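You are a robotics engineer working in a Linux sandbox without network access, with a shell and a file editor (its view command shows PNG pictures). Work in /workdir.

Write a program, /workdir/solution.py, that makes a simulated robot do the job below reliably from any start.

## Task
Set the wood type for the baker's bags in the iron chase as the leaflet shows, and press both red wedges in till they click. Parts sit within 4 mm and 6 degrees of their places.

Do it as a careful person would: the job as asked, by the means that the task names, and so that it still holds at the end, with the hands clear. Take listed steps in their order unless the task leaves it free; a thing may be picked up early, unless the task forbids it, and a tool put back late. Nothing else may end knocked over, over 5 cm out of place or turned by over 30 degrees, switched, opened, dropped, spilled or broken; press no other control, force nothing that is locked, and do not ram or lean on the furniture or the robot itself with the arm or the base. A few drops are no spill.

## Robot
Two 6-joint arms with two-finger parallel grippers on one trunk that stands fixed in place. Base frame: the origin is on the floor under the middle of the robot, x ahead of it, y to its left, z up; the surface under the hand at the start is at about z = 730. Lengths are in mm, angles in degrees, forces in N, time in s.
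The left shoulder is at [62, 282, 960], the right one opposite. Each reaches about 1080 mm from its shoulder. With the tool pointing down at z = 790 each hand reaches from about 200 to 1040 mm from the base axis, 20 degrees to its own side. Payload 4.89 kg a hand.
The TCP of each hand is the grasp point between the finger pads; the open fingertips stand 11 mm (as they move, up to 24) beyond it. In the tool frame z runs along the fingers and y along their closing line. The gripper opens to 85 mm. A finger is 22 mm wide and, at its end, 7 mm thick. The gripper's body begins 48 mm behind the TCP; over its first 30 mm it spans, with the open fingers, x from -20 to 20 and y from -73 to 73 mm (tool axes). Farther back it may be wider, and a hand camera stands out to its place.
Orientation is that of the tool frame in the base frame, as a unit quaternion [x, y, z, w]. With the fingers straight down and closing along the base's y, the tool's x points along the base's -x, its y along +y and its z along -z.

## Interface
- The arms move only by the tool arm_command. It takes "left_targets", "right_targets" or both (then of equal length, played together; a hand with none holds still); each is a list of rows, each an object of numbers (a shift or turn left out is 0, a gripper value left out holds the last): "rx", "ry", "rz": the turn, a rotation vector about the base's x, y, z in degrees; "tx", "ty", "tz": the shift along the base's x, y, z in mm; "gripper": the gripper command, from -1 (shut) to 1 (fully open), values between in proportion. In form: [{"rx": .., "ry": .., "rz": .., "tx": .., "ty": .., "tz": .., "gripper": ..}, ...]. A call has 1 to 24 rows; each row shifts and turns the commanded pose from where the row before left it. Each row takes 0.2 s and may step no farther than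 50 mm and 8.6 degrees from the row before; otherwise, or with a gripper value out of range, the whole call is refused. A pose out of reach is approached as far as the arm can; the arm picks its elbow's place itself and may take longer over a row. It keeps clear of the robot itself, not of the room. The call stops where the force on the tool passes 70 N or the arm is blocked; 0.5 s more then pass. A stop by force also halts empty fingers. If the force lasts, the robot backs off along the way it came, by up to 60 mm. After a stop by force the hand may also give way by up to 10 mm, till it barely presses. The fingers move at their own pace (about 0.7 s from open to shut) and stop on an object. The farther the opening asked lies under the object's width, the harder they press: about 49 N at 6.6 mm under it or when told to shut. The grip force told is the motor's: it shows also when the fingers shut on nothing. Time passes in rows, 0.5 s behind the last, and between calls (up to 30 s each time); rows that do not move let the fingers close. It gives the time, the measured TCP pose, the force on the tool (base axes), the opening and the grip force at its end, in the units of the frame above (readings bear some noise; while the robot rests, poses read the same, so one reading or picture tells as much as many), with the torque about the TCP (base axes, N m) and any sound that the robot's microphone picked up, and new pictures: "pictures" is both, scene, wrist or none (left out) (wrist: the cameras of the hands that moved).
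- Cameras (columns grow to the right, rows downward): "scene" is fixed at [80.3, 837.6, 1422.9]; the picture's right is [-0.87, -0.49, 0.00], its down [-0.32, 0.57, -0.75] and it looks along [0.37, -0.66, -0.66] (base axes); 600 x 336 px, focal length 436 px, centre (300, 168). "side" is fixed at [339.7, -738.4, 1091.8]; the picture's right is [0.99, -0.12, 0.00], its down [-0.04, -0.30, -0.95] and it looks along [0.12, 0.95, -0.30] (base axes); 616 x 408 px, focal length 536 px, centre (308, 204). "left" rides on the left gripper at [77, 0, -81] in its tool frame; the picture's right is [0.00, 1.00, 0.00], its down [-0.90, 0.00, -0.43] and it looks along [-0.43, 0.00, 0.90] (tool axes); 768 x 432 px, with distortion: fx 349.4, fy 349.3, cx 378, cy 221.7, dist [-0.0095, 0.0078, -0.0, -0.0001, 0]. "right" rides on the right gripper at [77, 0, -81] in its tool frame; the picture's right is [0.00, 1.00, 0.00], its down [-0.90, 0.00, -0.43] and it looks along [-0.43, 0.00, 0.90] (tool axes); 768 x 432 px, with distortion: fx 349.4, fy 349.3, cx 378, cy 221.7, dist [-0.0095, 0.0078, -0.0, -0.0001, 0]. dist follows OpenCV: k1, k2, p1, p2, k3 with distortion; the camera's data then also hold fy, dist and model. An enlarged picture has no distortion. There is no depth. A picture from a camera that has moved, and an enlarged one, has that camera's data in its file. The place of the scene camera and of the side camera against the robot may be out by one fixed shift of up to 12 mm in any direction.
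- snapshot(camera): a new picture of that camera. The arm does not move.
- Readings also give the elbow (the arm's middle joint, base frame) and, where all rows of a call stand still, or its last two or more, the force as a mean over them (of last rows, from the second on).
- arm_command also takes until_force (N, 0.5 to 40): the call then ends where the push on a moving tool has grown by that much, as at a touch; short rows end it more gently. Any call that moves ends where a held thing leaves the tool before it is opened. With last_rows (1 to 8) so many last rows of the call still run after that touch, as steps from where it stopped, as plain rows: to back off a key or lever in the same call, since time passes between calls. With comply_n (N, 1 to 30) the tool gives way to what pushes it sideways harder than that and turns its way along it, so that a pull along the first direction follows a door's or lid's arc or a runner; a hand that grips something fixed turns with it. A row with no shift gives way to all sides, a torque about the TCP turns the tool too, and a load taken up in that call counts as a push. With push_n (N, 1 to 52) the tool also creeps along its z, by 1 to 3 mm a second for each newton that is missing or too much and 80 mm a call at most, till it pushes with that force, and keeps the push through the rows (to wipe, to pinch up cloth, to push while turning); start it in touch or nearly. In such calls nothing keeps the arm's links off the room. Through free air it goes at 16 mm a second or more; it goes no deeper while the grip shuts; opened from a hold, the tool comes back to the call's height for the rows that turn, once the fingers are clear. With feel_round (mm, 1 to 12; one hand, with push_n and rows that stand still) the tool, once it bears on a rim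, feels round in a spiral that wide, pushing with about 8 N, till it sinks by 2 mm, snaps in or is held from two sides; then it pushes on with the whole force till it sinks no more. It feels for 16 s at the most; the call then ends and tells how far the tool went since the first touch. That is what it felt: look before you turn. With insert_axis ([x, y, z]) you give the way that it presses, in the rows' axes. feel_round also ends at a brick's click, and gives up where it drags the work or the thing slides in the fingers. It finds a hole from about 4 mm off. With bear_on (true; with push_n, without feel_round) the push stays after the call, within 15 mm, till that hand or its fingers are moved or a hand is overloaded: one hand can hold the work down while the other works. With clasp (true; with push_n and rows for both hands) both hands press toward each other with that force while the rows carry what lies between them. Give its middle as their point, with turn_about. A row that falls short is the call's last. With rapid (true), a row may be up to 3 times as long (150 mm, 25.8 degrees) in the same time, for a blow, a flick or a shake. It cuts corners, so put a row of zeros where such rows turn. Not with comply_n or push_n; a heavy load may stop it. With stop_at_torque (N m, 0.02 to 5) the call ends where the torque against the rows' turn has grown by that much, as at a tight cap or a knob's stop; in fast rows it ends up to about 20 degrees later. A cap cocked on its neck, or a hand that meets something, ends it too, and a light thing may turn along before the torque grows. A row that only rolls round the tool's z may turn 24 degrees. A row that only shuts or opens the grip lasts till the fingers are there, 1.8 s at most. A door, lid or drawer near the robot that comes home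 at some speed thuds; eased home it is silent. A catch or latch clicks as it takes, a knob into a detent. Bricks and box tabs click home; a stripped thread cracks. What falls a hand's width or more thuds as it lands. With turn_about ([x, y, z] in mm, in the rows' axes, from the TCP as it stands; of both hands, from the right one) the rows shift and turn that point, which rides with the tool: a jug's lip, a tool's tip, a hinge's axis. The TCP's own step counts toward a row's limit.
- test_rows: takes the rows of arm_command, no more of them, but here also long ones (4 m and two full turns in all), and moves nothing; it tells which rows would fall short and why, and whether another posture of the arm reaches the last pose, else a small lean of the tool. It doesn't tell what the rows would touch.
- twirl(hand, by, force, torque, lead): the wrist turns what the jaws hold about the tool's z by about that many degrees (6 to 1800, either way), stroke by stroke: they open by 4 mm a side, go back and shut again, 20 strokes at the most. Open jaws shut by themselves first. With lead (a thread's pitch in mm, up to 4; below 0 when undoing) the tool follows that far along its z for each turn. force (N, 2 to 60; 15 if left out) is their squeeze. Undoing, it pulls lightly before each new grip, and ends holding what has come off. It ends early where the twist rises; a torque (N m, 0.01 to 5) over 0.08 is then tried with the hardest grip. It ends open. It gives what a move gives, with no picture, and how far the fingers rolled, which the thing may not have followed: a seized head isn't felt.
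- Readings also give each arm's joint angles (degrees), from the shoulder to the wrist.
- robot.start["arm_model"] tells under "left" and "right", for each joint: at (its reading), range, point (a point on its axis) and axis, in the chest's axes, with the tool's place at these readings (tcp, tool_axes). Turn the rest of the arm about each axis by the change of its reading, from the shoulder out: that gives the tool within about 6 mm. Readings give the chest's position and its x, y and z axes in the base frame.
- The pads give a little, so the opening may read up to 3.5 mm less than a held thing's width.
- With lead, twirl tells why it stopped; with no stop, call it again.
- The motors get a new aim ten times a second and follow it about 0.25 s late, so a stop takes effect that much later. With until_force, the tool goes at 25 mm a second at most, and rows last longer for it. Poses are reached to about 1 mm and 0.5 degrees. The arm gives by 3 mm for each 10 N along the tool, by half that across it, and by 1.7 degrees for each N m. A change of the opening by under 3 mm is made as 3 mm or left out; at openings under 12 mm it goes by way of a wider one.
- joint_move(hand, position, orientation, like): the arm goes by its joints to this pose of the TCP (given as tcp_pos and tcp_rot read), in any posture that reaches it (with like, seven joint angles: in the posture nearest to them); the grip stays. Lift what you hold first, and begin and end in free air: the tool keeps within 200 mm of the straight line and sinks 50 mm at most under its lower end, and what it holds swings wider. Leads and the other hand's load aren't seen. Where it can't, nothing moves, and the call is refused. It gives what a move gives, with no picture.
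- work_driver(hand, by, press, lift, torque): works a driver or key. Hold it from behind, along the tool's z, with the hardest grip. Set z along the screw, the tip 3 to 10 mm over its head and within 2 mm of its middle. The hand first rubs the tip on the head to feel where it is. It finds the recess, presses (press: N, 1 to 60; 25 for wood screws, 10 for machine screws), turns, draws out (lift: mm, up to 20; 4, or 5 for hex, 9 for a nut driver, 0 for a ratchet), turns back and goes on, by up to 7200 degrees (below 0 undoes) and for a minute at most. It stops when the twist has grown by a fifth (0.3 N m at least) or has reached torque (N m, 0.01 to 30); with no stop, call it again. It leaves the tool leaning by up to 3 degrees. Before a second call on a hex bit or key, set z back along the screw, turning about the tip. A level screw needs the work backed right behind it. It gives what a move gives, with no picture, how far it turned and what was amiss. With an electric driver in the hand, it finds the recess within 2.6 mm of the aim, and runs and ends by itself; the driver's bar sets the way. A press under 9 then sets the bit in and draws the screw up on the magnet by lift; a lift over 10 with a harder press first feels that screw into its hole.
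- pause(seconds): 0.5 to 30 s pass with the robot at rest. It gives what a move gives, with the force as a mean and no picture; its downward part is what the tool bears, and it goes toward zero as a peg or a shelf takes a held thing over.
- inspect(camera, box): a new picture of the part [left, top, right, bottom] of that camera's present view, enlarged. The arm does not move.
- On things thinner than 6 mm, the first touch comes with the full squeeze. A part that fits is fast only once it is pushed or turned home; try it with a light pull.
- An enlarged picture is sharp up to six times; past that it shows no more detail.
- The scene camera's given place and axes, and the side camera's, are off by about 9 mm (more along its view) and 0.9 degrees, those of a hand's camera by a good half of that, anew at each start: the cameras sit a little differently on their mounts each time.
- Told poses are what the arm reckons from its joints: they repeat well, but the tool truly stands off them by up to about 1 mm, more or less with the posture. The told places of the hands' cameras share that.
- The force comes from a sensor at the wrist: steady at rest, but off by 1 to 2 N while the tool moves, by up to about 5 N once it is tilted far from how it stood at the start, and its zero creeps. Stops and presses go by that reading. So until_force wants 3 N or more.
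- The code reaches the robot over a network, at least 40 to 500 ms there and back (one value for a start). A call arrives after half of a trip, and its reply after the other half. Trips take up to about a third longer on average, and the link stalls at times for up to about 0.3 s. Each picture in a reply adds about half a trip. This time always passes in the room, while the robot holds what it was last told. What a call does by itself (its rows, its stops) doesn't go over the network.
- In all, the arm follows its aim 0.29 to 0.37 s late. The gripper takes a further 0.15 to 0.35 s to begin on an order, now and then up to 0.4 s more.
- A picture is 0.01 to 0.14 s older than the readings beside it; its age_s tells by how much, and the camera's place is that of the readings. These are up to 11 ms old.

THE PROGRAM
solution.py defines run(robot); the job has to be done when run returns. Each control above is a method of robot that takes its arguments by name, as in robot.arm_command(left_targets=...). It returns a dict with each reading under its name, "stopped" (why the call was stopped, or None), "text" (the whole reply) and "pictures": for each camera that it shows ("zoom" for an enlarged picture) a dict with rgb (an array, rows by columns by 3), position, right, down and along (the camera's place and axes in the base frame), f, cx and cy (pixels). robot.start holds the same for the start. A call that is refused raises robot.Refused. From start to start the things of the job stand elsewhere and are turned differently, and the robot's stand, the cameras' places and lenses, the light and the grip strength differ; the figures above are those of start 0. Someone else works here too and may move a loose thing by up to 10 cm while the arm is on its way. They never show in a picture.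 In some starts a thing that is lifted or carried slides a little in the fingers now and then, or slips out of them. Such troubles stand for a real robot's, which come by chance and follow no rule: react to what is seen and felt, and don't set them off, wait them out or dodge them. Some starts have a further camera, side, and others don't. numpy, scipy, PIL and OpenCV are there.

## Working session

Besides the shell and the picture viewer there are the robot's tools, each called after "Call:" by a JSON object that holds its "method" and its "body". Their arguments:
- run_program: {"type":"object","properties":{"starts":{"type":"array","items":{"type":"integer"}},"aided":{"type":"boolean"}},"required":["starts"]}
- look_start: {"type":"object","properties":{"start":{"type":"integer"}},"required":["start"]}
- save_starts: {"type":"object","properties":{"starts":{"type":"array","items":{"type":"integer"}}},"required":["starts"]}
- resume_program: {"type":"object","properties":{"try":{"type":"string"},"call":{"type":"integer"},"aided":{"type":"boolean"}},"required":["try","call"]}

Start 0 reads:
t: 0.0
left_tcp_pos: [535.8, 291.5, 974.7]
left_tcp_rot: [0.0, 1.0, 0.0, 0.0]
left_ft_force: [0.0, 0.0, 0.0]
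left_ft_torque: [0.0, 0.0, 0.0]
left_opening: 85.1
left_grip_force: 0.0
left_joint angles: [-0.7, 2.7, 0.0, 112.7, 115.3, 90.0, -0.7]
left_elbow: [80.1, 412.9, 1384.9]
right_tcp_pos: [676.2, -130.4, 974.7]
right_tcp_rot: [-0.001, 1.0, 0.001, -0.001]
right_ft_force: [0.0, 0.0, 0.0]
right_ft_torque: [0.0, 0.0, 0.0]
right_opening: 85.1
right_grip_force: 0.1
right_joint angles: [13.8, 27.3, 0.0, 80.6, 107.9, 89.9, 13.7]
right_elbow: [248.0, -367.2, 1337.9]
chest position: [-0.1, 0.1, 960.0]
chest axes: [[1.0, 0.0, 0.0], [0.0, 1.0, 0.0], [0.0, 0.0, 1.0]]
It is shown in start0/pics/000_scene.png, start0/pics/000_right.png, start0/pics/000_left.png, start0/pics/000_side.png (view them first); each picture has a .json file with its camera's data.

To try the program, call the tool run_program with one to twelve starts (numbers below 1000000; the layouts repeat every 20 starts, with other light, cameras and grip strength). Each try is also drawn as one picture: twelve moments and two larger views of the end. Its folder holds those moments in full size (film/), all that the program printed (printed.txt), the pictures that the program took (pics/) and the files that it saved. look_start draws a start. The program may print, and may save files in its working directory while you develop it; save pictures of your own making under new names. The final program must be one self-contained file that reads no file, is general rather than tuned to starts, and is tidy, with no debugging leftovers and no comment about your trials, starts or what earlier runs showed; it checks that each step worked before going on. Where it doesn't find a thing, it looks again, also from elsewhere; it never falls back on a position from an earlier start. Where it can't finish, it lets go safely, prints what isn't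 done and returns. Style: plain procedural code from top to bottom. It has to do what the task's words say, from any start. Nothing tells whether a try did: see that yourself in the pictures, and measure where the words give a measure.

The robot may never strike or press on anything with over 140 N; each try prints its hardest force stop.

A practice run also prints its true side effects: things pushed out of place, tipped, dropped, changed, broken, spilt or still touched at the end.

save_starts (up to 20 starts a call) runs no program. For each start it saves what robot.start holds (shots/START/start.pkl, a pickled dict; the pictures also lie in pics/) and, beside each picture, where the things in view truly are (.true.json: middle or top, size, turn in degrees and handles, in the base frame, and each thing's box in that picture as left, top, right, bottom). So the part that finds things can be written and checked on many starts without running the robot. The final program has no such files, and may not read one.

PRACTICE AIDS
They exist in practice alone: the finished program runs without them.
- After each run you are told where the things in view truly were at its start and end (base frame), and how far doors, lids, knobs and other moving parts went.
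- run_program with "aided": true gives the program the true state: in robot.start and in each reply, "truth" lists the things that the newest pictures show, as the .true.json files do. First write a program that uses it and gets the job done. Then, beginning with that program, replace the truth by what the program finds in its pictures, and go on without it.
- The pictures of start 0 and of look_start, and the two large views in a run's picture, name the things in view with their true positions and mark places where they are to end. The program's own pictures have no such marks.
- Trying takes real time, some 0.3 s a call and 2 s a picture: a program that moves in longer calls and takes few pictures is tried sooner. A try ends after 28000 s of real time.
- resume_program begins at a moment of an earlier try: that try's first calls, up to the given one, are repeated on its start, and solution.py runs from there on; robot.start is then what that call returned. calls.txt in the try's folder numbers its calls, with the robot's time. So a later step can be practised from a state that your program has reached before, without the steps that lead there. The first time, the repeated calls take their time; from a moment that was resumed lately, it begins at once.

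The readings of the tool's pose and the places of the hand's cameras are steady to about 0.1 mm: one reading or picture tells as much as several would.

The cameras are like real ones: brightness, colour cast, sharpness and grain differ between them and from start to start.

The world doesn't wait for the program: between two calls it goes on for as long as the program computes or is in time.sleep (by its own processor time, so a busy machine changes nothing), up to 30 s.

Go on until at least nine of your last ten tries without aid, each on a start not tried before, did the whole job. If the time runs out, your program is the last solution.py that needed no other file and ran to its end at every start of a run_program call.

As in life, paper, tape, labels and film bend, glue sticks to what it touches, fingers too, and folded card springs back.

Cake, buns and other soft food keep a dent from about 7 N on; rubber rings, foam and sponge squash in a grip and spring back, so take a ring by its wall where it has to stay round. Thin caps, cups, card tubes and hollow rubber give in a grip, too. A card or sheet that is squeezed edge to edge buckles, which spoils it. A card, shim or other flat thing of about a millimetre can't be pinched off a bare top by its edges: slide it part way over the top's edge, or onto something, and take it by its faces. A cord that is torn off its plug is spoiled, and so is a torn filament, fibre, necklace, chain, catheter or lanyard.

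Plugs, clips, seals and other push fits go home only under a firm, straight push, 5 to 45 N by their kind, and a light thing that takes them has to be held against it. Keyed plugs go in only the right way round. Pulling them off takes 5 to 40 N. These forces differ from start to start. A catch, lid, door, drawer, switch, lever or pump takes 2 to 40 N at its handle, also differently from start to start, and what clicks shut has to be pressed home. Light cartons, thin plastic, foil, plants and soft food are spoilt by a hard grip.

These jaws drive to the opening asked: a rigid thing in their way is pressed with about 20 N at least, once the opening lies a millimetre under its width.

```bash
cd /workdir; ls -laR . | head -60; cat start0/pics/*.json
```

```text
.:
total 16
drwxr-xr-x  4 agent agent 4096 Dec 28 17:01 .
drwxr-xr-x 22 root  root  4096 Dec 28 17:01 ..
drwxr-xr-x  2 agent agent 4096 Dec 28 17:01 pics
drwxr-xr-x  3 agent agent 4096 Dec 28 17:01 start0

./pics:
total 8
drwxr-xr-x 2 agent agent 4096 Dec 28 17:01 .
drwxr-xr-x 4 agent agent 4096 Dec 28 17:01 ..

./start0:
total 12
drwxr-xr-x 3 agent agent 4096 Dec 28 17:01 .
drwxr-xr-x 4 agent agent 4096 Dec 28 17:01 ..
drwxr-xr-x 2 agent agent 4096 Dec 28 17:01 pics

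./start0/pics:
total 1528
drwxr-xr-x 2 agent agent   4096 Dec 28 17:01 .
drwxr-xr-x 3 agent agent   4096 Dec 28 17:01 ..
-rw-r--r-- 1 agent agent    270 Jan  1  1970 000_left.json
-rw-r--r-- 1 agent agent 392873 Jan  1  1970 000_left.png
-rw-r--r-- 1 agent agent    271 Jan  1  1970 000_right.json
-rw-r--r-- 1 agent agent 391015 Jan  1  1970 000_right.png
-rw-r--r-- 1 agent agent    196 Jan  1  1970 000_scene.json
-rw-r--r-- 1 agent agent 348456 Jan  1  1970 000_scene.png
-rw-r--r-- 1 agent agent    195 Jan  1  1970 000_side.json
-rw-r--r-- 1 agent agent 400014 Jan  1  1970 000_side.png
{"position": [458.3, 292.4, 1055.9], "right": [-0.0003, 1.0, 0.0002], "down": [0.9024, 0.0002, 0.4309], "along": [0.4309, 0.0003, -0.9024], "f": 349.4, "cx": 378.0, "cy": 221.7, "fy": 349.3, "dist": [-0.0095, 0.0078, -0.0, -0.0001, 0], "model": "radial", "age_s": 0.106}{"position": [599.8, -131.1, 1056.0], "right": [-0.0018, 1.0, 0.0017], "down": [0.9031, 0.0009, 0.4293], "along": [0.4293, 0.0022, -0.9031], "f": 349.4, "cx": 378.0, "cy": 221.7, "fy": 349.3, "dist": [-0.0095, 0.0078, -0.0, -0.0001, 0], "model": "radial", "age_s": 0.123}{"position": [80.3, 837.6, 1422.9], "right": [-0.8695, -0.4939, 0.0], "down": [-0.3242, 0.5708, -0.7544], "along": [0.3726, -0.6559, -0.6564], "f": 435.6, "cx": 300.0, "cy": 168.0, "age_s": 0.133}{"position": [339.7, -738.4, 1091.8], "right": [0.9924, -0.1233, 0.0], "down": [-0.037, -0.2976, -0.954], "along": [0.1177, 0.9467, -0.2999], "f": 536.3, "cx": 308.0, "cy": 204.0, "age_s": 0.122}
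```

View /workdir/start0/pics/000_scene.png

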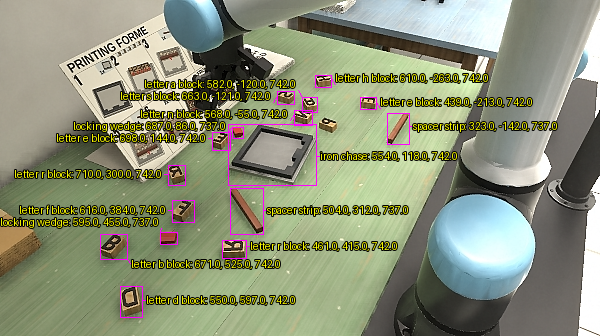

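View /workdir/start0/pics/000_right.png

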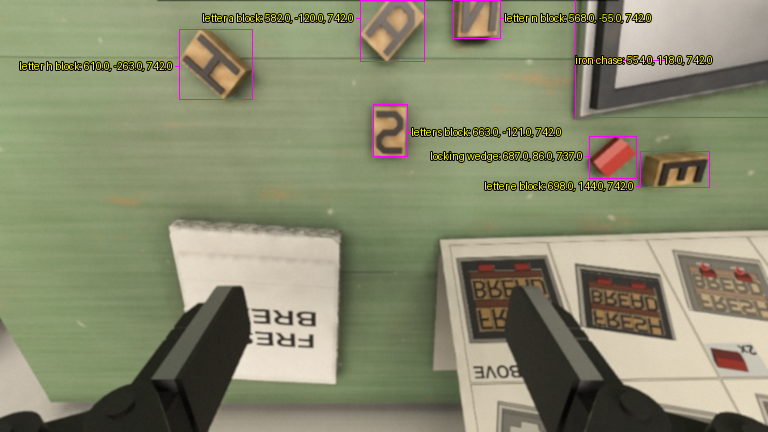

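View /workdir/start0/pics/000_left.png

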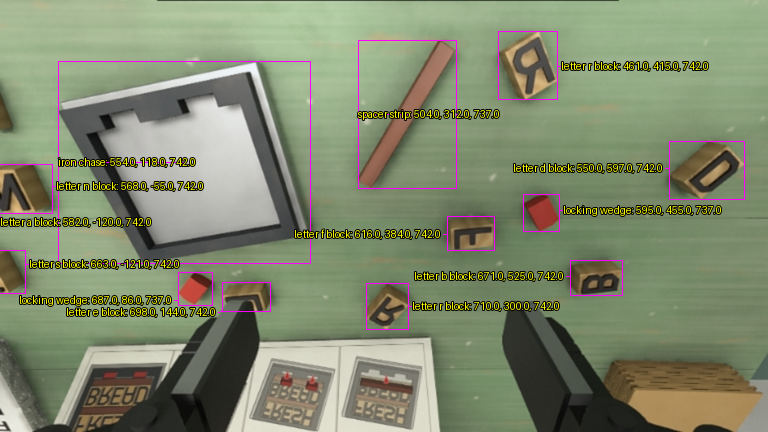

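View /workdir/start0/pics/000_side.png

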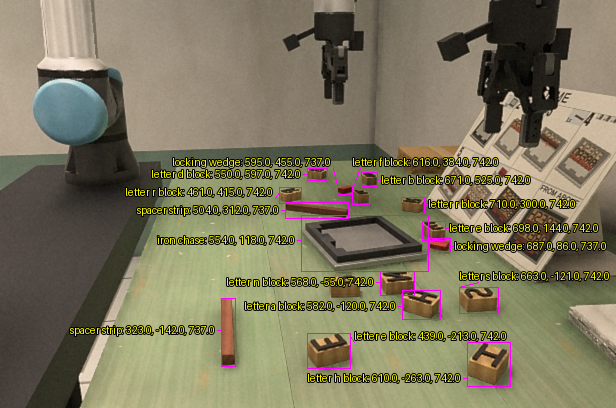

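Call:
{"method": "save_starts", "body": {"starts": [0,1,2,3,4,5,6,7,8,9,10,11,12,13,14,15,16,17,18,19]}}

```text
shots/0: start.pkl, pics/000_scene.true.json, pics/000_right.true.json, pics/000_left.true.json, pics/000_side.true.json
shots/1: start.pkl, pics/000_scene.true.json, pics/000_right.true.json, pics/000_left.true.json, pics/000_side.true.json
shots/2: start.pkl, pics/000_scene.true.json, pics/000_right.true.json, pics/000_left.true.json, pics/000_side.true.json
shots/3: start.pkl, pics/000_scene.true.json, pics/000_right.true.json, pics/000_left.true.json, pics/000_side.true.json
shots/4: start.pkl, pics/000_scene.true.json, pics/000_right.true.json, pics/000_left.true.json, pics/000_side.true.json
shots/5: start.pkl, pics/000_scene.true.json, pics/000_right.true.json, pics/000_left.true.json, pics/000_side.true.json
shots/6: start.pkl, pics/000_scene.true.json, pics/000_right.true.json, pics/000_left.true.json, pics/000_side.true.json
shots/7: start.pkl, pics/000_scene.true.json, pics/000_right.true.json, pics/000_left.true.json, pics/000_side.true.json
shots/8: start.pkl, pics/000_scene.true.json, pics/000_right.true.json, pics/000_left.true.json, pics/000_side.true.json
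shots/9: start.pkl, pics/000_scene.true.json, pics/000_right.true.json, pics/000_left.true.json, pics/000_side.true.json
shots/10: start.pkl, pics/000_scene.true.json, pics/000_right.true.json, pics/000_left.true.json, pics/000_side.true.json
shots/11: start.pkl, pics/000_scene.true.json, pics/000_right.true.json, pics/000_left.true.json, pics/000_side.true.json
shots/12: start.pkl, pics/000_scene.true.json, pics/000_right.true.json, pics/000_left.true.json, pics/000_side.true.json
shots/13: start.pkl, pics/000_scene.true.json, pics/000_right.true.json, pics/000_left.true.json, pics/000_side.true.json
shots/14: start.pkl, pics/000_scene.true.json, pics/000_right.true.json, pics/000_left.true.json, pics/000_side.true.json
shots/15: start.pkl, pics/000_scene.true.json, pics/000_right.true.json, pics/000_left.true.json, pics/000_side.true.json
shots/16: start.pkl, pics/000_scene.true.json, pics/000_right.true.json, pics/000_left.true.json, pics/000_side.true.json
shots/17: start.pkl, pics/000_scene.true.json, pics/000_right.true.json, pics/000_left.true.json, pics/000_side.true.json
shots/18: start.pkl, pics/000_scene.true.json, pics/000_right.true.json, pics/000_left.true.json, pics/000_side.true.json
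shots/19: start.pkl, pics/000_scene.true.json, pics/000_right.true.json, pics/000_left.true.json, pics/000_side.true.json
```

```bash
cd /workdir; ls -R shots | head -40; nproc; free -g; python3 -c "import cv2, scipy, numpy; print(cv2.__version__, scipy.__version__, numpy.__version__)"; python3 --version; pip list 2>/dev/null
```

```text
shots:
0
1
10
11
12
13
14
15
16
17
18
19
2
3
4
5
6
7
8
9

shots/0:
pics
start.pkl

shots/0/pics:
000_left.json
000_left.png
000_left.true.json
000_right.json
000_right.png
000_right.true.json
000_scene.json
000_scene.png
000_scene.true.json
000_side.json
000_side.png
000_side.true.json

2
               total        used        free      shared  buff/cache   available
Mem:               3           0           3           0           0           3
Swap:              0           0           0
4.12.0 1.16.1 2.3.5
Python 3.13.15
```

```bash
cd /workdir; cat shots/0/pics/000_scene.true.json; echo; python3 -c "
import pickle
s=pickle.load(open('shots/0/start.pkl','rb'))
for k,v in s.items():
    if k=='pictures':
        for c,p in v.items():
            print(c,{kk:(vv if kk!='rgb' else vv.shape) for kk,vv in p.items()})
    else: print(k,':',v)
"
```

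```text
{"time_s": 0.0, "things": [{"name": "iron chase", "centre": [554.0, 118.0, 742.0], "size": [179.0, 166.0, 25.0], "yaw": -80.0, "tilt": 0, "foot_top_z": [730.0, 755.0], "box": [228, 124, 316, 185]}, {"name": "letter f block", "centre": [616.0, 384.0, 742.0], "size": [25.0, 42.0, 23.0], "yaw": -174.0, "tilt": 0, "foot_top_z": [730.0, 753.0], "box": [172, 200, 194, 222]}, {"name": "letter r block", "centre": [710.0, 300.0, 742.0], "size": [28.0, 42.0, 23.0], "yaw": -124.0, "tilt": 0, "foot_top_z": [730.0, 753.0], "box": [168, 165, 185, 185]}, {"name": "letter e block", "centre": [439.0, -213.0, 742.0], "size": [25.0, 42.0, 23.0], "yaw": -74.0, "tilt": 0, "foot_top_z": [730.0, 753.0], "box": [360, 97, 376, 109]}, {"name": "letter s block", "centre": [663.0, -121.0, 742.0], "size": [27.0, 42.0, 23.0], "yaw": -90.0, "tilt": 0, "foot_top_z": [730.0, 753.0], "box": [277, 91, 294, 104]}, {"name": "letter h block", "centre": [610.0, -263.0, 742.0], "size": [30.0, 42.0, 23.0], "yaw": 135.0, "tilt": 0, "foot_top_z": [730.0, 753.0], "box": [315, 75, 331, 87]}, {"name": "spacer strip", "centre": [504.0, 312.0, 737.0], "size": [136.0, 15.0, 15.0], "yaw": 150.0, "tilt": 0, "foot_top_z": [730.0, 745.0], "box": [230, 188, 263, 234]}, {"name": "letter b block", "centre": [671.0, 525.0, 742.0], "size": [26.0, 42.0, 23.0], "yaw": 8.0, "tilt": 0, "foot_top_z": [730.0, 753.0], "box": [100, 234, 127, 259]}, {"name": "letter r block", "centre": [461.0, 415.0, 742.0], "size": [28.0, 42.0, 23.0], "yaw": 122.0, "tilt": 0, "foot_top_z": [730.0, 753.0], "box": [222, 240, 246, 258]}, {"name": "letter e block", "centre": [698.0, 144.0, 742.0], "size": [25.0, 42.0, 23.0], "yaw": -174.0, "tilt": 0, "foot_top_z": [730.0, 753.0], "box": [212, 132, 230, 150]}, {"name": "letter a block", "centre": [582.0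, -120.0, 742.0], "size": [28.0, 42.0, 23.0], "yaw": 48.0, "tilt": 0, "foot_top_z": [730.0, 753.0], "box": [302, 97, 317, 112]}, {"name": "letter d block", "centre": [550.0, 597.0, 742.0], "size": [28.0, 42.0, 23.0], "yaw": -127.0, "tilt": 0, "foot_top_z": [730.0, 753.0], "box": [120, 286, 142, 317]}, {"name": "spacer strip", "centre": [323.0, -142.0, 737.0], "size": [136.0, 15.0, 15.0], "yaw": 91.0, "tilt": 0, "foot_top_z": [730.0, 745.0], "box": [387, 113, 409, 144]}, {"name": "locking wedge", "centre": [595.0, 455.0, 737.0], "size": [30.0, 14.0, 22.0], "yaw": 33.0, "tilt": 90, "foot_top_z": [730.0, 744.0], "box": [160, 232, 177, 244]}, {"name": "locking wedge", "centre": [687.0, 86.0, 737.0], "size": [30.0, 14.0, 22.0], "yaw": 140.0, "tilt": 90, "foot_top_z": [730.0, 744.0], "box": [232, 127, 243, 138]}, {"name": "letter n block", "centre": [568.0, -55.0, 742.0], "size": [30.0, 42.0, 23.0], "yaw": -88.0, "tilt": 0, "foot_top_z": [730.0, 753.0], "box": [294, 110, 312, 125]}]}
stopped : None
text : t: 0.0
left_tcp_pos: [535.8, 291.5, 974.7]
left_tcp_rot: [0.0, 1.0, 0.0, 0.0]
left_ft_force: [0.0, 0.0, 0.0]
left_ft_torque: [0.0, 0.0, 0.0]
left_opening: 85.1
left_grip_force: 0.0
left_joint angles: [-0.7, 2.7, 0.0, 112.7, 115.3, 90.0, -0.7]
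left_elbow: [80.1, 412.9, 1384.9]
right_tcp_pos: [676.2, -130.4, 974.7]
right_tcp_rot: [-0.001, 1.0, 0.001, -0.001]
right_ft_force: [0.0, 0.0, 0.0]
right_ft_torque: [0.0, 0.0, 0.0]
right_opening: 85.1
right_grip_force: 0.1
right_joint angles: [13.8, 27.3, 0.0, 80.6, 107.9, 89.9, 13.7]
right_elbow: [248.0, -367.2, 1337.9]
chest position: [-0.1, 0.1, 960.0]
chest axes: [[1.0, 0.0, 0.0], [0.0, 1.0, 0.0], [0.0, 0.0, 1.0]]
t : 0.0
left_tcp_pos : [535.8, 291.5, 974.7]
left_tcp_rot : [0.0, 1.0, 0.0, 0.0]
left_ft_force : [0.0, 0.0, 0.0]
left_ft_torque : [0.0, 0.0, 0.0]
left_opening : 85.1
left_grip_force : 0.0
left_joint angles : [-0.7, 2.7, 0.0, 112.7, 115.3, 90.0, -0.7]
left_elbow : [80.1, 412.9, 1384.9]
right_tcp_pos : [676.2, -130.4, 974.7]
right_tcp_rot : [-0.001, 1.0, 0.001, -0.001]
right_ft_force : [0.0, 0.0, 0.0]
right_ft_torque : [0.0, 0.0, 0.0]
right_opening : 85.1
right_grip_force : 0.1
right_joint angles : [13.8, 27.3, 0.0, 80.6, 107.9, 89.9, 13.7]
right_elbow : [248.0, -367.2, 1337.9]
chest position : [-0.1, 0.1, 960.0]
chest axes : [[1.0, 0.0, 0.0], [0.0, 1.0, 0.0], [0.0, 0.0, 1.0]]
scene {'position': array([  80.3,  837.6, 1422.9]), 'right': array([-0.8695, -0.4939,  0.    ]), 'down': array([-0.3242,  0.5708, -0.7544]), 'along': array([ 0.3726, -0.6559, -0.6564]), 'f': 435.6, 'cx': 300.0, 'cy': 168.0, 'age_s': 0.133, 'rgb': (336, 600, 3)}
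right {'position': array([ 599.8, -131.1, 1056. ]), 'right': array([-0.0018,  1.    ,  0.0017]), 'down': array([9.031e-01, 9.000e-04, 4.293e-01]), 'along': array([ 0.4293,  0.0022, -0.9031]), 'f': 349.4, 'cx': 378.0, 'cy': 221.7, 'fy': 349.3, 'dist': array([-0.0095,  0.0078, -0.    , -0.0001,  0.    ]), 'model': 'radial', 'age_s': 0.123, 'rgb': (432, 768, 3)}
left {'position': array([ 458.3,  292.4, 1055.9]), 'right': array([-3.e-04,  1.e+00,  2.e-04]), 'down': array([9.024e-01, 2.000e-04, 4.309e-01]), 'along': array([ 4.309e-01,  3.000e-04, -9.024e-01]), 'f': 349.4, 'cx': 378.0, 'cy': 221.7, 'fy': 349.3, 'dist': array([-0.0095,  0.0078, -0.    , -0.0001,  0.    ]), 'model': 'radial', 'age_s': 0.106, 'rgb': (432, 768, 3)}
side {'position': array([ 339.7, -738.4, 1091.8]), 'right': array([ 0.9924, -0.1233,  0.    ]), 'down': array([-0.037 , -0.2976, -0.954 ]), 'along': array([ 0.1177,  0.9467, -0.2999]), 'f': 536.3, 'cx': 308.0, 'cy': 204.0, 'age_s': 0.122, 'rgb': (408, 616, 3)}
arm_model : {'left': {'at': [-0.67, 2.69, 0.0, 112.66, 115.35, 90.0, -0.67], 'range': [[-170.0, 170.0], [-95.0, 112.0], [0.0, 0.0], [2.0, 164.0], [-66.0, 273.0], [-170.0, 170.0], [-175.0, 175.0]], 'point': [[60.0, 420.0, 0.0], [61.6, 282.0, 0.0], [61.6, 282.0, 0.0], [80.0, 413.2, 424.5], [434.2, 417.4, 256.7], [435.7, 290.4, 256.7], [535.7, 291.5, 156.7]], 'axis': [[0.0, 0.0, -1.0], [-0.0116, 0.9999, 0.0], [0.0, 0.0, 0.0], [-0.0116, 0.9999, 0.0], [0.0116, -0.9999, 0.0], [0.9999, 0.0116, 0.0], [0.0, -0.0001, 1.0]], 'slides': [False, False, False, False, False, False, False], 'tcp': [535.7, 291.5, 14.6], 'tool_axes': [[-1.0, 0.0001, 0.0], [0.0001, 1.0, 0.0001], [0.0, 0.0001, -1.0]]}, 'right': {'at': [13.78, 27.31, 0.0, 80.65, 107.88, 89.91, 13.71], 'range': [[-170.0, 170.0], [-95.0, 112.0], [0.0, 0.0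], [2.0, 164.0], [-66.0, 273.0], [-170.0, 170.0], [-175.0, 175.0]], 'point': [[60.0, -420.0, 0.0], [27.1, -286.0, 0.0], [27.1, -286.0, 0.0], [247.7, -366.7, 377.6], [609.9, -277.9, 256.8], [579.6, -154.5, 256.8], [676.6, -130.6, 156.6]], 'axis': [[0.0, 0.0, 1.0], [-0.2383, 0.9712, 0.0], [0.0, 0.0, 0.0], [-0.2383, 0.9712, 0.0], [0.2383, -0.9712, 0.0], [-0.9712, -0.2383, 0.0013], [-0.0016, 0.0012, -1.0]], 'slides': [False, False, False, False, False, False, False], 'tcp': [676.3, -130.4, 14.6], 'tool_axes': [[-1.0, -0.0014, 0.0016], [-0.0014, 1.0, 0.0012], [-0.0016, 0.0012, -1.0]]}}
```

```bash
cd /workdir; python3 -c "
import pickle,json,glob
for i in range(20):
    s=pickle.load(open(f'shots/{i}/start.pkl','rb'))
    print(i,list(s['pictures'].keys()),s['left_tcp_pos'],s['right_tcp_pos'],s['chest position'], [s['pictures'][c]['rgb'].shape for c in s['pictures']], s['pictures']['left']['f'],s['pictures']['left']['dist'])
"
```

```text
0 ['scene', 'right', 'left', 'side'] [535.8, 291.5, 974.7] [676.2, -130.4, 974.7] [-0.1, 0.1, 960.0] [(336, 600, 3), (432, 768, 3), (432, 768, 3), (408, 616, 3)] 349.4 [-0.0095  0.0078 -0.     -0.0001  0.    ]
1 ['scene', 'right', 'left', 'side'] [661.7, 382.3, 1079.6] [675.3, -234.3, 1051.6] [-0.2, 0.1, 959.8] [(336, 600, 3), (432, 768, 3), (432, 768, 3), (408, 616, 3)] 349.4 [-0.0095  0.0078 -0.     -0.0001  0.    ]
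2 ['scene', 'right', 'left', 'side'] [600.3, 270.9, 1032.4] [661.5, -265.1, 1045.7] [0.2, 0.0, 960.0] [(336, 600, 3), (432, 768, 3), (432, 768, 3), (408, 616, 3)] 349.4 [-0.0095  0.0078 -0.     -0.0001  0.    ]
3 ['scene', 'right', 'left', 'side'] [628.5, 275.6, 1010.3] [693.2, -265.0, 991.9] [-0.2, -0.2, 960.0] [(336, 600, 3), (432, 768, 3), (432, 768, 3), (408, 616, 3)] 349.4 [-0.0095  0.0078 -0.     -0.0001  0.    ]
4 ['scene', 'right', 'left', 'side'] [576.5, 147.4, 1069.8] [550.3, -378.2, 982.9] [-0.1, 0.0, 960.1] [(336, 600, 3), (432, 768, 3), (432, 768, 3), (408, 616, 3)] 349.4 [-0.0095  0.0078 -0.     -0.0001  0.    ]
5 ['scene', 'right', 'left', 'side'] [527.6, 189.2, 1028.5] [554.8, -250.7, 1074.5] [-0.2, -0.1, 960.0] [(336, 600, 3), (432, 768, 3), (432, 768, 3), (408, 616, 3)] 349.4 [-0.0095  0.0078 -0.     -0.0001  0.    ]
6 ['scene', 'right', 'left', 'side'] [540.9, 145.3, 1045.0] [545.5, -290.6, 1050.4] [0.0, 0.1, 960.1] [(336, 600, 3), (432, 768, 3), (432, 768, 3), (408, 616, 3)] 349.4 [-0.0095  0.0078 -0.     -0.0001  0.    ]
7 ['scene', 'right', 'left', 'side'] [536.0, 295.3, 1007.6] [640.2, -208.1, 1076.1] [-0.1, 0.0, 960.0] [(336, 600, 3), (432, 768, 3), (432, 768, 3), (408, 616, 3)] 349.4 [-0.0095  0.0078 -0.     -0.0001  0.    ]
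8 ['scene', 'right', 'left', 'side'] [615.3, 236.9, 1002.2] [531.2, -178.2, 1047.4] [-0.1, -0.0, 959.9] [(336, 600, 3), (432, 768, 3), (432, 768, 3), (408, 616, 3)] 349.4 [-0.0095  0.0078 -0.     -0.0001  0.    ]
9 ['scene', 'right', 'left', 'side'] [546.8, 125.2, 1055.6] [675.7, -320.8, 1058.9] [0.2, 0.1, 960.0] [(336, 600, 3), (432, 768, 3), (432, 768, 3), (408, 616, 3)] 349.4 [-0.0095  0.0078 -0.     -0.0001  0.    ]
10 ['scene', 'right', 'left', 'side'] [558.2, 47.2, 1049.9] [567.1, -407.6, 1055.5] [-0.0, -0.0, 959.9] [(336, 600, 3), (432, 768, 3), (432, 768, 3), (408, 616, 3)] 349.4 [-0.0095  0.0078 -0.     -0.0001  0.    ]
11 ['scene', 'right', 'left', 'side'] [528.5, 185.4, 1026.0] [713.9, -369.2, 1026.2] [0.1, 0.1, 959.9] [(336, 600, 3), (432, 768, 3), (432, 768, 3), (408, 616, 3)] 349.4 [-0.0095  0.0078 -0.     -0.0001  0.    ]
12 ['scene', 'right', 'left', 'side'] [655.3, 204.0, 1047.0] [573.2, -324.9, 1019.9] [0.1, 0.2, 960.0] [(336, 600, 3), (432, 768, 3), (432, 768, 3), (408, 616, 3)] 349.4 [-0.0095  0.0078 -0.     -0.0001  0.    ]
13 ['scene', 'right', 'left', 'side'] [538.0, 277.9, 979.8] [560.7, -295.4, 1033.5] [-0.0, 0.0, 960.1] [(336, 600, 3), (432, 768, 3), (432, 768, 3), (408, 616, 3)] 349.4 [-0.0095  0.0078 -0.     -0.0001  0.    ]
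14 ['scene', 'right', 'left', 'side'] [645.5, 290.9, 997.4] [665.1, -292.3, 1049.5] [-0.0, 0.1, 960.0] [(336, 600, 3), (432, 768, 3), (432, 768, 3), (408, 616, 3)] 349.4 [-0.0095  0.0078 -0.     -0.0001  0.    ]
15 ['scene', 'right', 'left', 'side'] [543.4, 322.4, 1058.7] [689.2, -315.5, 1060.9] [0.0, -0.0, 960.0] [(336, 600, 3), (432, 768, 3), (432, 768, 3), (408, 616, 3)] 349.4 [-0.0095  0.0078 -0.     -0.0001  0.    ]
16 ['scene', 'right', 'left', 'side'] [532.8, 174.7, 1043.3] [513.5, -224.5, 1029.0] [0.0, -0.1, 960.2] [(336, 600, 3), (432, 768, 3), (432, 768, 3), (408, 616, 3)] 349.4 [-0.0095  0.0078 -0.     -0.0001  0.    ]
17 ['scene', 'right', 'left', 'side'] [598.2, 128.2, 992.5] [512.7, -401.8, 1038.5] [-0.0, 0.1, 960.0] [(336, 600, 3), (432, 768, 3), (432, 768, 3), (408, 616, 3)] 349.4 [-0.0095  0.0078 -0.     -0.0001  0.    ]
18 ['scene', 'right', 'left', 'side'] [525.4, 193.2, 971.9] [577.3, -335.6, 979.7] [-0.2, -0.1, 960.1] [(336, 600, 3), (432, 768, 3), (432, 768, 3), (408, 616, 3)] 349.4 [-0.0095  0.0078 -0.     -0.0001  0.    ]
19 ['scene', 'right', 'left', 'side'] [554.4, 82.2, 991.8] [515.0, -295.2, 1017.5] [-0.1, -0.0, 960.1] [(336, 600, 3), (432, 768, 3), (432, 768, 3), (408, 616, 3)] 349.4 [-0.0095  0.0078 -0.     -0.0001  0.    ]
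```

```bash
cd /workdir; mkdir -p dev out; cat > dev/mont.py <<'E'
import pickle,numpy as np,cv2,sys
for part in range(2):
    ims=[]
    for i in range(part*10,part*10+10):
        s=pickle.load(open(f'shots/{i}/start.pkl','rb'))
        im=s['pictures']['scene']['rgb'].copy()
        cv2.putText(im,str(i),(5,20),0,0.7,(255,0,0),2)
        ims.append(im)
    ims+= [np.zeros_like(ims[0])]*2
    M=np.vstack([np.hstack(ims[r*3:r*3+3]) for r in range(4)])
    cv2.imwrite(f'out/scene{part}.png',M[...,::-1])
E
python3 dev/mont.py
python3 -c "
import json
for i in range(20):
    T={}
    for c in ['scene','side','left','right']:
        for t in json.load(open(f'shots/{i}/pics/000_{c}.true.json'))['things']:
            T[(t['name'],tuple(t['centre']))]=t
    print(i,len(T))
    print('   ', '; '.join(f\"{t['name'].replace('letter ','').replace(' block','')} {int(t['centre'][0])},{int(t['centre'][1])} y{int(t['yaw'])}\"+(f\" t{t['tilt']}\" if t['tilt'] else '')+(f\" {t['size']} z{t['foot_top_z']}\" if t['name'] in('iron chase',) else '') for t in T.values()))
"
```

```text
0 16
    iron chase 554,118 y-80 [179.0, 166.0, 25.0] z[730.0, 755.0]; f 616,384 y-174; r 710,300 y-124; e 439,-213 y-74; s 663,-121 y-90; h 610,-263 y135; spacer strip 504,312 y150; b 671,525 y8; r 461,415 y122; e 698,144 y-174; a 582,-120 y48; d 550,597 y-127; spacer strip 323,-142 y91; locking wedge 595,455 y33 t90; locking wedge 687,86 y140 t90; n 568,-55 y-88
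1 16
    iron chase 680,50 y-94 [179.0, 166.0, 25.0] z[730.0, 755.0]; f 869,230 y-97; r 490,441 y-100; e 512,-287 y71; s 640,-198 y-78; h 441,-129 y21; spacer strip 693,263 y-16; b 481,67 y-123; r 839,99 y176; e 846,175 y-25; a 802,-198 y174; d 557,258 y175; spacer strip 770,-108 y-152; locking wedge 794,424 y-108 t90; locking wedge 710,-274 y23 t90; n 668,-105 y-88
2 16
    iron chase 727,97 y-179 [179.0, 166.0, 25.0] z[730.0, 755.0]; f 515,360 y-141; r 679,231 y-20; e 746,-203 y-80; s 491,-135 y-128; h 778,-277 y-9; spacer strip 722,484 y48; b 570,46 y18; r 730,295 y-105; e 882,124 y73; a 558,-37 y143; d 758,388 y75; spacer strip 741,-125 y164; locking wedge 790,249 y49 t90; locking wedge 611,-117 y79 t90; p 640,-55 y-94
3 16
    iron chase 772,39 y107 [179.0, 166.0, 25.0] z[730.0, 755.0]; f 528,12 y-24; r 728,257 y41; e 800,-238 y-17; s 659,-260 y-132; h 734,-129 y89; spacer strip 486,291 y-135; b 602,180 y-78; r 682,351 y51; e 734,184 y109; a 649,-164 y-75; d 619,82 y79; spacer strip 695,-388 y177; locking wedge 694,419 y7 t90; locking wedge 604,-52 y18 t90; n 668,-105 y-88
4 16
    iron chase 730,-69 y90 [179.0, 166.0, 25.0] z[730.0, 755.0]; f 553,142 y-66; r 631,299 y-50; e 764,-466 y-30; s 904,-140 y-83; h 502,-190 y24; spacer strip 768,133 y-82; b 828,78 y47; r 698,298 y33; e 714,168 y170; a 778,-359 y63; d 587,-92 y-19; spacer strip 752,-290 y21; locking wedge 566,66 y-103 t90; locking wedge 579,-158 y-94 t90; p 640,-205 y-94
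5 16
    iron chase 595,27 y4 [179.0, 166.0, 25.0] z[730.0, 755.0]; f 529,212 y148; r 607,275 y72; e 573,-341 y-110; s 353,-141 y-118; h 733,-32 y165; spacer strip 770,306 y-110; b 618,169 y71; r 557,466 y-94; e 757,129 y5; a 484,-210 y115; d 543,346 y-69; spacer strip 671,-285 y-88; locking wedge 653,420 y102 t90; locking wedge 778,-178 y-14 t90; p 540,-105 y-94
6 16
    iron chase 707,-106 y-161 [179.0, 166.0, 25.0] z[730.0, 755.0]; f 563,-53 y-179; r 565,269 y-114; e 556,-133 y-25; s 523,-477 y87; h 675,-522 y31; spacer strip 729,206 y-6; b 507,81 y12; r 601,175 y105; e 447,255 y73; a 755,-335 y90; d 602,95 y178; spacer strip 617,-406 y162; locking wedge 709,288 y-42 t90; locking wedge 438,-240 y54 t90; p 540,-255 y-94
7 16
    iron chase 587,21 y10 [179.0, 166.0, 25.0] z[730.0, 755.0]; f 652,194 y-14; r 800,191 y46; e 647,-388 y151; s 507,-259 y-29; h 816,-221 y126; spacer strip 635,320 y2; b 817,26 y154; r 774,-61 y-42; e 708,418 y-139; a 764,-301 y-178; d 736,60 y-124; spacer strip 710,-265 y-90; locking wedge 756,318 y178 t90; locking wedge 559,-247 y-90 t90; n 668,-155 y-88
8 16
    iron chase 673,48 y81 [179.0, 166.0, 25.0] z[730.0, 755.0]; f 815,96 y-37; r 753,248 y37; e 589,-173 y127; s 652,-264 y126; h 562,-342 y117; spacer strip 501,116 y-118; b 739,405 y-10; r 839,167 y107; e 549,401 y-154; a 815,-32 y23; d 629,365 y-138; spacer strip 749,-252 y64; locking wedge 656,212 y-85 t90; locking wedge 771,-140 y147 t90; p 590,-105 y-94
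9 16
    iron chase 636,-50 y-90 [179.0, 166.0, 25.0] z[730.0, 755.0]; f 415,327 y98; r 404,-7 y-139; e 702,-231 y177; s 471,-47 y-10; h 506,-403 y-167; spacer strip 618,209 y-166; b 630,324 y55; r 685,88 y98; e 779,-100 y-15; a 763,-220 y149; d 724,312 y-122; spacer strip 711,-347 y140; locking wedge 663,139 y27 t90; locking wedge 456,-236 y-126 t90; n 618,-205 y-88
10 16
    iron chase 687,-136 y-178 [179.0, 166.0, 25.0] z[730.0, 755.0]; f 522,155 y121; r 375,281 y126; e 487,-431 y176; s 441,-202 y12; h 395,-394 y-120; spacer strip 693,71 y-154; b 530,226 y163; r 483,-93 y30; e 426,73 y31; a 600,-572 y67; d 584,-6 y-30; spacer strip 543,-419 y-76; locking wedge 539,56 y128 t90; locking wedge 602,-345 y81 t90; n 568,-255 y-88
11 16
    iron chase 816,-43 y-162 [179.0, 166.0, 25.0] z[730.0, 755.0]; f 668,363 y-7; r 588,214 y-2; e 541,-14 y19; s 880,-235 y122; h 664,-153 y92; spacer strip 851,294 y171; b 586,356 y-144; r 799,166 y130; e 613,-77 y-11; a 642,-304 y-83; d 763,234 y-153; spacer strip 617,-359 y-178; locking wedge 638,138 y148 t90; locking wedge 637,-480 y7 t90; n 718,-205 y-88
12 16
    iron chase 729,-32 y13 [179.0, 166.0, 25.0] z[730.0, 755.0]; f 467,354 y64; r 627,207 y56; e 498,-99 y-68; s 567,-275 y159; h 731,-354 y130; spacer strip 656,135 y10; b 644,307 y-11; r 734,322 y-51; e 377,157 y154; a 390,-206 y-63; d 857,172 y68; spacer strip 634,-316 y99; locking wedge 457,248 y-133 t90; locking wedge 819,-179 y-134 t90; p 540,-205 y-94
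13 16
    iron chase 581,21 y92 [179.0, 166.0, 25.0] z[730.0, 755.0]; f 876,142 y170; r 450,136 y140; e 555,-233 y-151; s 786,-57 y-128; h 867,-50 y92; spacer strip 761,360 y68; b 792,156 y108; r 563,158 y-51; e 755,91 y160; a 795,26 y138; d 563,246 y-140; spacer strip 696,-281 y98; locking wedge 537,328 y-49 t90; locking wedge 729,-446 y141 t90; p 640,-105 y-94
14 16
    iron chase 466,0 y-95 [179.0, 166.0, 25.0] z[730.0, 755.0]; f 465,182 y52; r 396,342 y-19; e 663,25 y-8; s 410,-371 y62; h 688,-256 y-39; spacer strip 538,344 y104; b 616,111 y-155; r 723,69 y-126; e 590,-96 y-4; a 394,-228 y19; d 387,154 y21; spacer strip 588,-510 y-85; locking wedge 673,216 y-8 t90; locking wedge 633,-222 y104 t90; n 568,-205 y-88
15 16
    iron chase 676,-11 y-178 [179.0, 166.0, 25.0] z[730.0, 755.0]; f 691,246 y45; r 617,231 y22; e 523,-2 y-13; s 525,-457 y-64; h 344,-206 y-52; spacer strip 426,120 y148; b 542,121 y-100; r 552,402 y-54; e 409,321 y136; a 544,-299 y75; d 718,154 y-48; spacer strip 733,-227 y80; locking wedge 516,208 y-30 t90; locking wedge 517,-124 y73 t90; n 568,-205 y-88
16 16
    iron chase 598,-32 y-179 [179.0, 166.0, 25.0] z[730.0, 755.0]; f 673,202 y162; r 779,219 y111; e 743,-26 y-158; s 781,-114 y-64; h 495,-295 y-152; spacer strip 816,319 y-146; b 692,409 y121; r 794,25 y178; e 699,124 y-89; a 616,-254 y85; d 484,158 y-59; spacer strip 840,-311 y-116; locking wedge 846,170 y-162 t90; locking wedge 677,-265 y74 t90; p 640,-155 y-94
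17 16
    iron chase 655,-66 y5 [179.0, 166.0, 25.0] z[730.0, 755.0]; f 549,331 y-114; r 635,162 y172; e 536,-287 y-42; s 414,-261 y-123; h 323,-363 y40; spacer strip 677,324 y141; b 690,70 y166; r 547,74 y130; e 500,-114 y23; a 636,-219 y-63; d 461,308 y-13; spacer strip 515,-539 y114; locking wedge 397,37 y-50 t90; locking wedge 669,-492 y32 t90; leaflet 871,37 y-89
18 16
    iron chase 551,9 y178 [179.0, 166.0, 25.0] z[730.0, 755.0]; f 378,93 y37; r 781,122 y-157; e 431,-246 y-49; s 558,-265 y120; h 683,-199 y130; spacer strip 625,284 y-178; b 699,418 y-25; r 741,-73 y32; e 718,113 y-22; a 613,-410 y-123; d 570,194 y-158; spacer strip 696,-303 y23; locking wedge 408,358 y135 t90; locking wedge 762,-154 y-43 t90; p 540,-155 y-94
19 16
    iron chase 645,-128 y-3 [179.0, 166.0, 25.0] z[730.0, 755.0]; f 411,-146 y-104; r 498,8 y-65; e 711,-381 y-22; s 655,-411 y25; h 578,58 y-11; spacer strip 652,70 y-105; b 453,70 y-172; r 501,231 y-112; e 425,165 y177; a 648,-312 y-119; d 610,238 y-13; spacer strip 330,-246 y54; locking wedge 732,180 y-26 t90; locking wedge 572,-497 y-154 t90; p 490,-255 y-94
```

View /workdir/out/scene0.png

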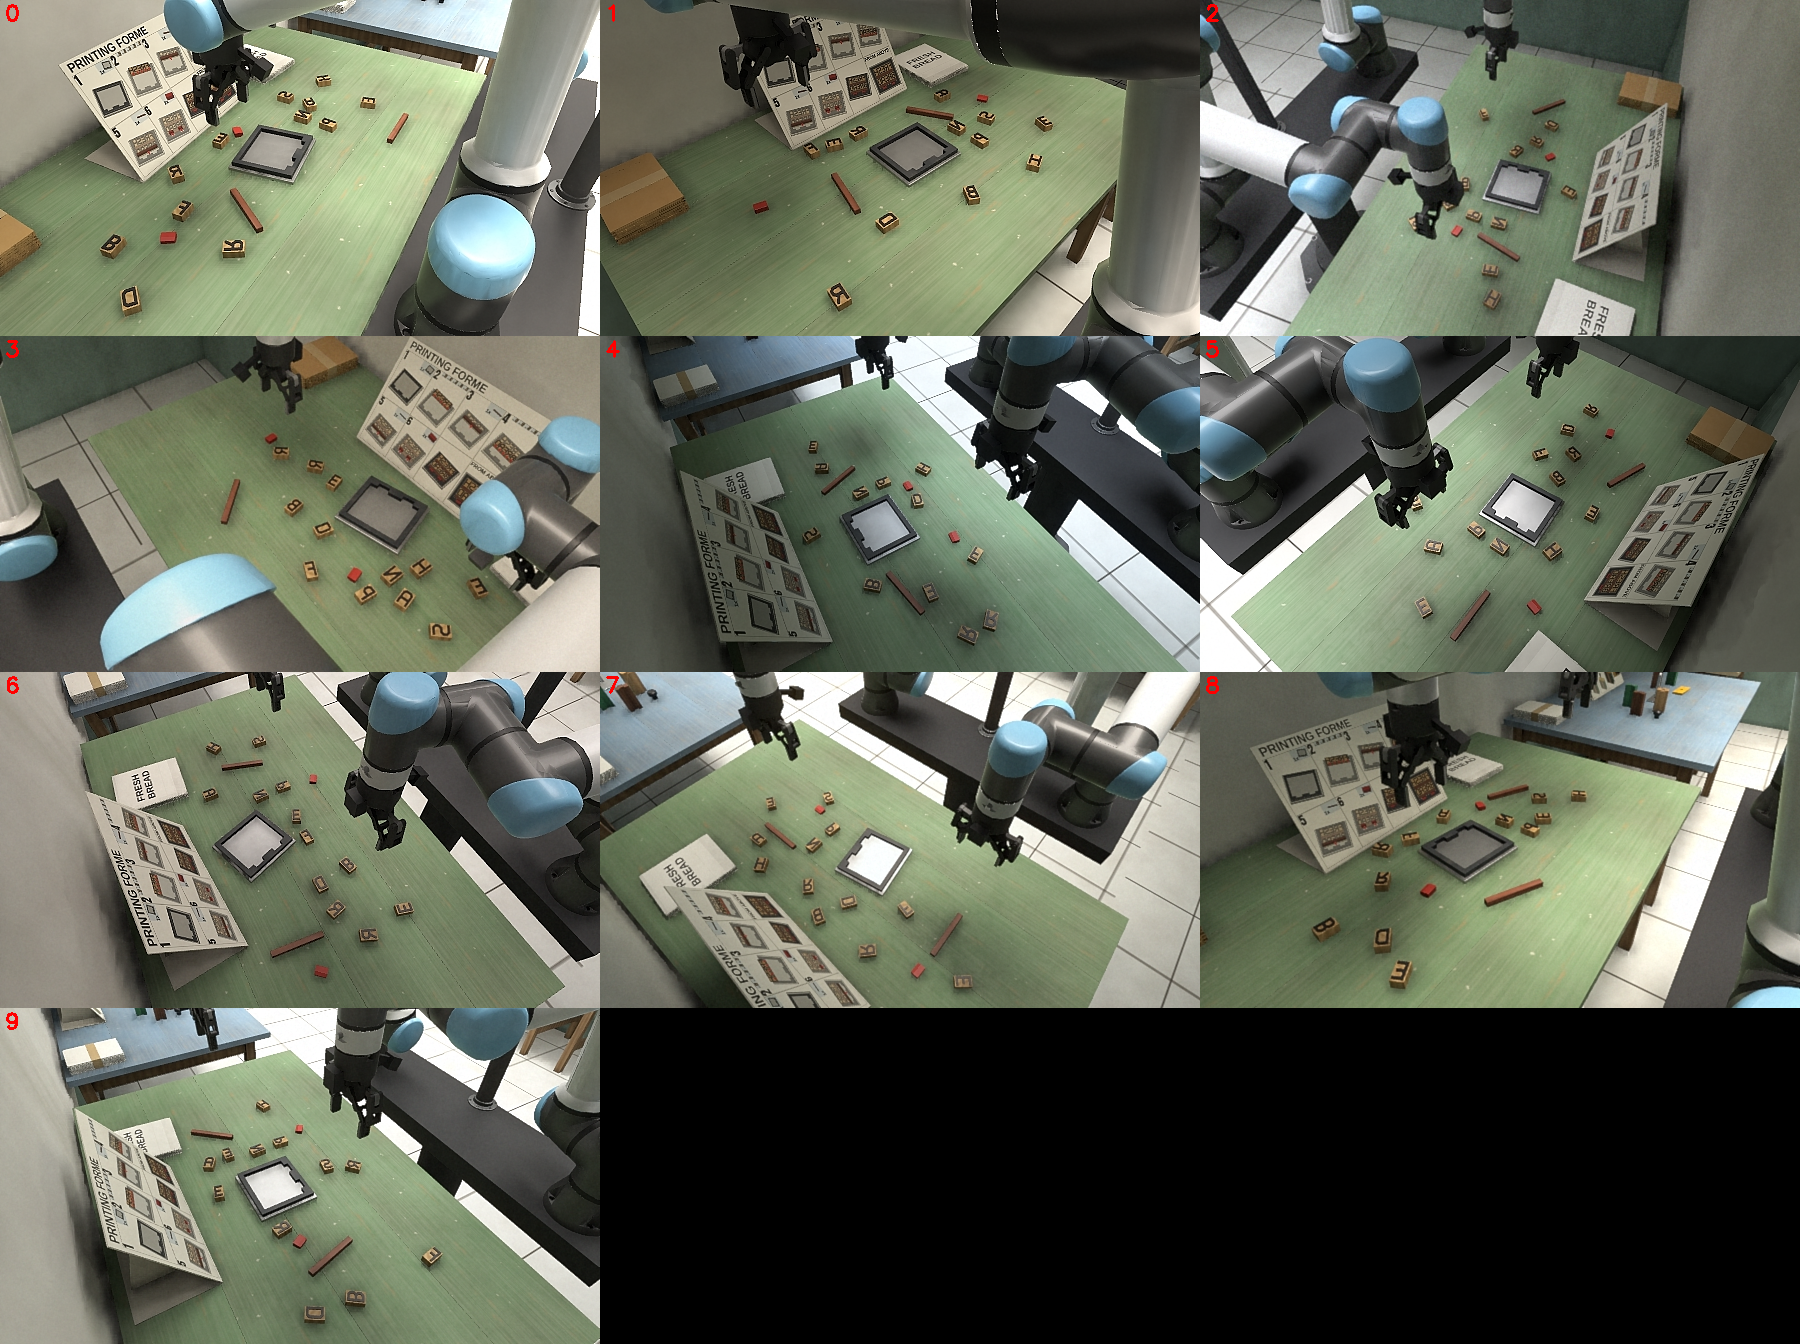

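```bash
cd /workdir; cat shots/17/pics/*.true.json | python3 -c "
import sys,re
s=sys.stdin.read()
i=s.find('leaflet'); print(s[i-20:i+300])"
cat > solution.py <<'E'
import numpy as np
from scipy.spatial.transform import Rotation as R
def rows(cur_p,cur_q,p,Rm,g=None):
    d=np.array(p,float)-cur_p
    rv=(R.from_matrix(Rm)*R.from_quat(cur_q).inv()).as_rotvec(degrees=True)
    n=int(max(1,np.ceil(np.linalg.norm(d)/45),np.ceil(np.linalg.norm(rv)/8)))
    out=[]
    for i in range(n):
        r=dict(tx=d[0]/n,ty=d[1]/n,tz=d[2]/n,rx=rv[0]/n,ry=rv[1]/n,rz=rv[2]/n)
        if g is not None:r['gripper']=g
        out.append({k:float(v) for k,v in r.items()})
    return out
D=np.diag([-1.,1,-1])
def run(robot):
    s=robot.start
    # camera is towards -x of tool... tilt so that it looks at the leaflet
    Rm=R.from_euler('y',-35,degrees=True).as_matrix()@D
    r=robot.arm_command(right_targets=rows(np.array(s['right_tcp_pos']),s['right_tcp_rot'],[600,-250,1000],D),pictures='none')
    s=r
    r=robot.arm_command(left_targets=rows(np.array(s['left_tcp_pos']),s['left_tcp_rot'],[600,130,930],Rm),pictures='both')
    print(r['text'])
    robot.inspect(camera='left',box=[200,50,560,250])
    robot.inspect(camera='scene',box=[50,0,250,190])
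    robot.inspect(camera='side',box=[420,80,616,260])
E
```

```text
 744.0]}, {"name": "leaflet", "centre": [871.0, 37.0, 863.0], "size": [420.0, 193.0, 265.0], "yaw": -89.0, "tilt": 0, "foot_top_z": [730.0, 995.0], "box": [54, 291, 506, 444]}]}{"time_s": 0.0, "things": [{"name": "iron chase", "centre": [655.0, -66.0, 742.0], "size": [179.0, 166.0, 25.0], "yaw": 5.0, "tilt": 0, "foot_t
```

Call:
{"method": "run_program", "body": {"starts": [0]}}

```text
start 0: the program ran to its end; ended at 4 s after 5 calls; force stops 0; side effects: none; picture: runs/002_start0/film.png
truly, at the start (base frame, mm): iron chase middle [554.0, 118.0, 742.0], turned -80.0 degrees; letter f block middle [616.0, 384.0, 742.0], turned -174.0 degrees; letter r block middle [710.0, 300.0, 742.0], turned -124.0 degrees; letter e block middle [439.0, -213.0, 742.0], turned -74.0 degrees; letter s block middle [663.0, -121.0, 742.0], turned -90.0 degrees; letter h block middle [610.0, -263.0, 742.0], turned 135.0 degrees; spacer strip middle [504.0, 312.0, 737.0], turned 150.0 degrees; letter b block middle [671.0, 525.0, 742.0], turned 8.0 degrees; letter r block middle [461.0, 415.0, 742.0], turned 122.0 degrees; letter e block middle [698.0, 144.0, 742.0], turned -174.0 degrees; letter a block middle [582.0, -120.0, 742.0], turned 48.0 degrees; letter d block middle [550.0, 597.0, 742.0], turned -127.0 degrees; spacer strip middle [323.0, -142.0, 737.0], turned 91.0 degrees; locking wedge middle [595.0, 455.0, 737.0], turned 33.0 degrees; locking wedge middle [687.0, 86.0, 737.0], turned 140.0 degrees; letter n block middle [568.0, -55.0, 742.0], turned -88.0 degrees
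truly, at the end (base frame, mm): iron chase middle [554.0, 118.0, 742.0], turned -80.0 degrees; letter f block middle [616.0, 384.0, 742.0], turned -174.0 degrees; letter r block middle [710.0, 300.0, 742.0], turned -124.0 degrees; letter e block middle [439.0, -213.0, 742.0], turned -74.0 degrees; letter s block middle [663.0, -121.0, 742.0], turned -90.0 degrees; letter h block middle [610.0, -263.0, 742.0], turned 135.0 degrees; spacer strip middle [504.0, 312.0, 737.0], turned 150.0 degrees; letter b block middle [671.0, 525.0, 742.0], turned 8.0 degrees; letter r block middle [461.0, 415.0, 742.0], turned 122.0 degrees; letter e block middle [698.0, 144.0, 742.0], turned -174.0 degrees; letter a block middle [582.0, -120.0, 742.0], turned 48.0 degrees; letter d block middle [550.0, 597.0, 742.0], turned -127.0 degrees; spacer strip middle [323.0, -142.0, 737.0], turned 91.0 degrees; locking wedge middle [595.0, 455.0, 737.0], turned 33.0 degrees; locking wedge middle [687.0, 86.0, 737.0], turned 140.0 degrees; letter n block middle [568.0, -55.0, 742.0], turned -88.0 degrees
t: 3.3
left_tcp_pos: [599.7, 130.3, 929.9]
left_tcp_rot: [-0.001, 0.954, 0.0, 0.301]
left_ft_force: [-1.3, 0.8, -1.0]
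left_ft_torque: [-0.12, -0.26, -0.06]
left_opening: 85.1
left_grip_force: 0.0
left_joint angles: [20.1, 17.8, 0.0, 120.1, 171.2, 101.4, 16.8]
left_elbow: [180.0, 368.8, 1365.2]
right_tcp_pos: [599.8, -250.3, 999.2]
right_tcp_rot: [-0.001, 1.0, 0.001, -0.001]
right_ft_force: [-0.3, -0.1, 0.2]
right_ft_torque: [0.0, -0.03, 0.01]
right_opening: 85.1
right_grip_force: 0.1
right_joint angles: [3.7, 11.2, 0.0, 99.1, 110.2, 89.9, 3.7]
right_elbow: [142.0, -407.9, 1376.9]
left joints allow a turn about the tool's z of: [190.0, -150.0]
chest position: [-0.1, 0.1, 960.0]
chest axes: [[1.0, -0.0001, 0.0], [0.0001, 1.0, 0.0], [0.0, 0.0, 1.0]]
```

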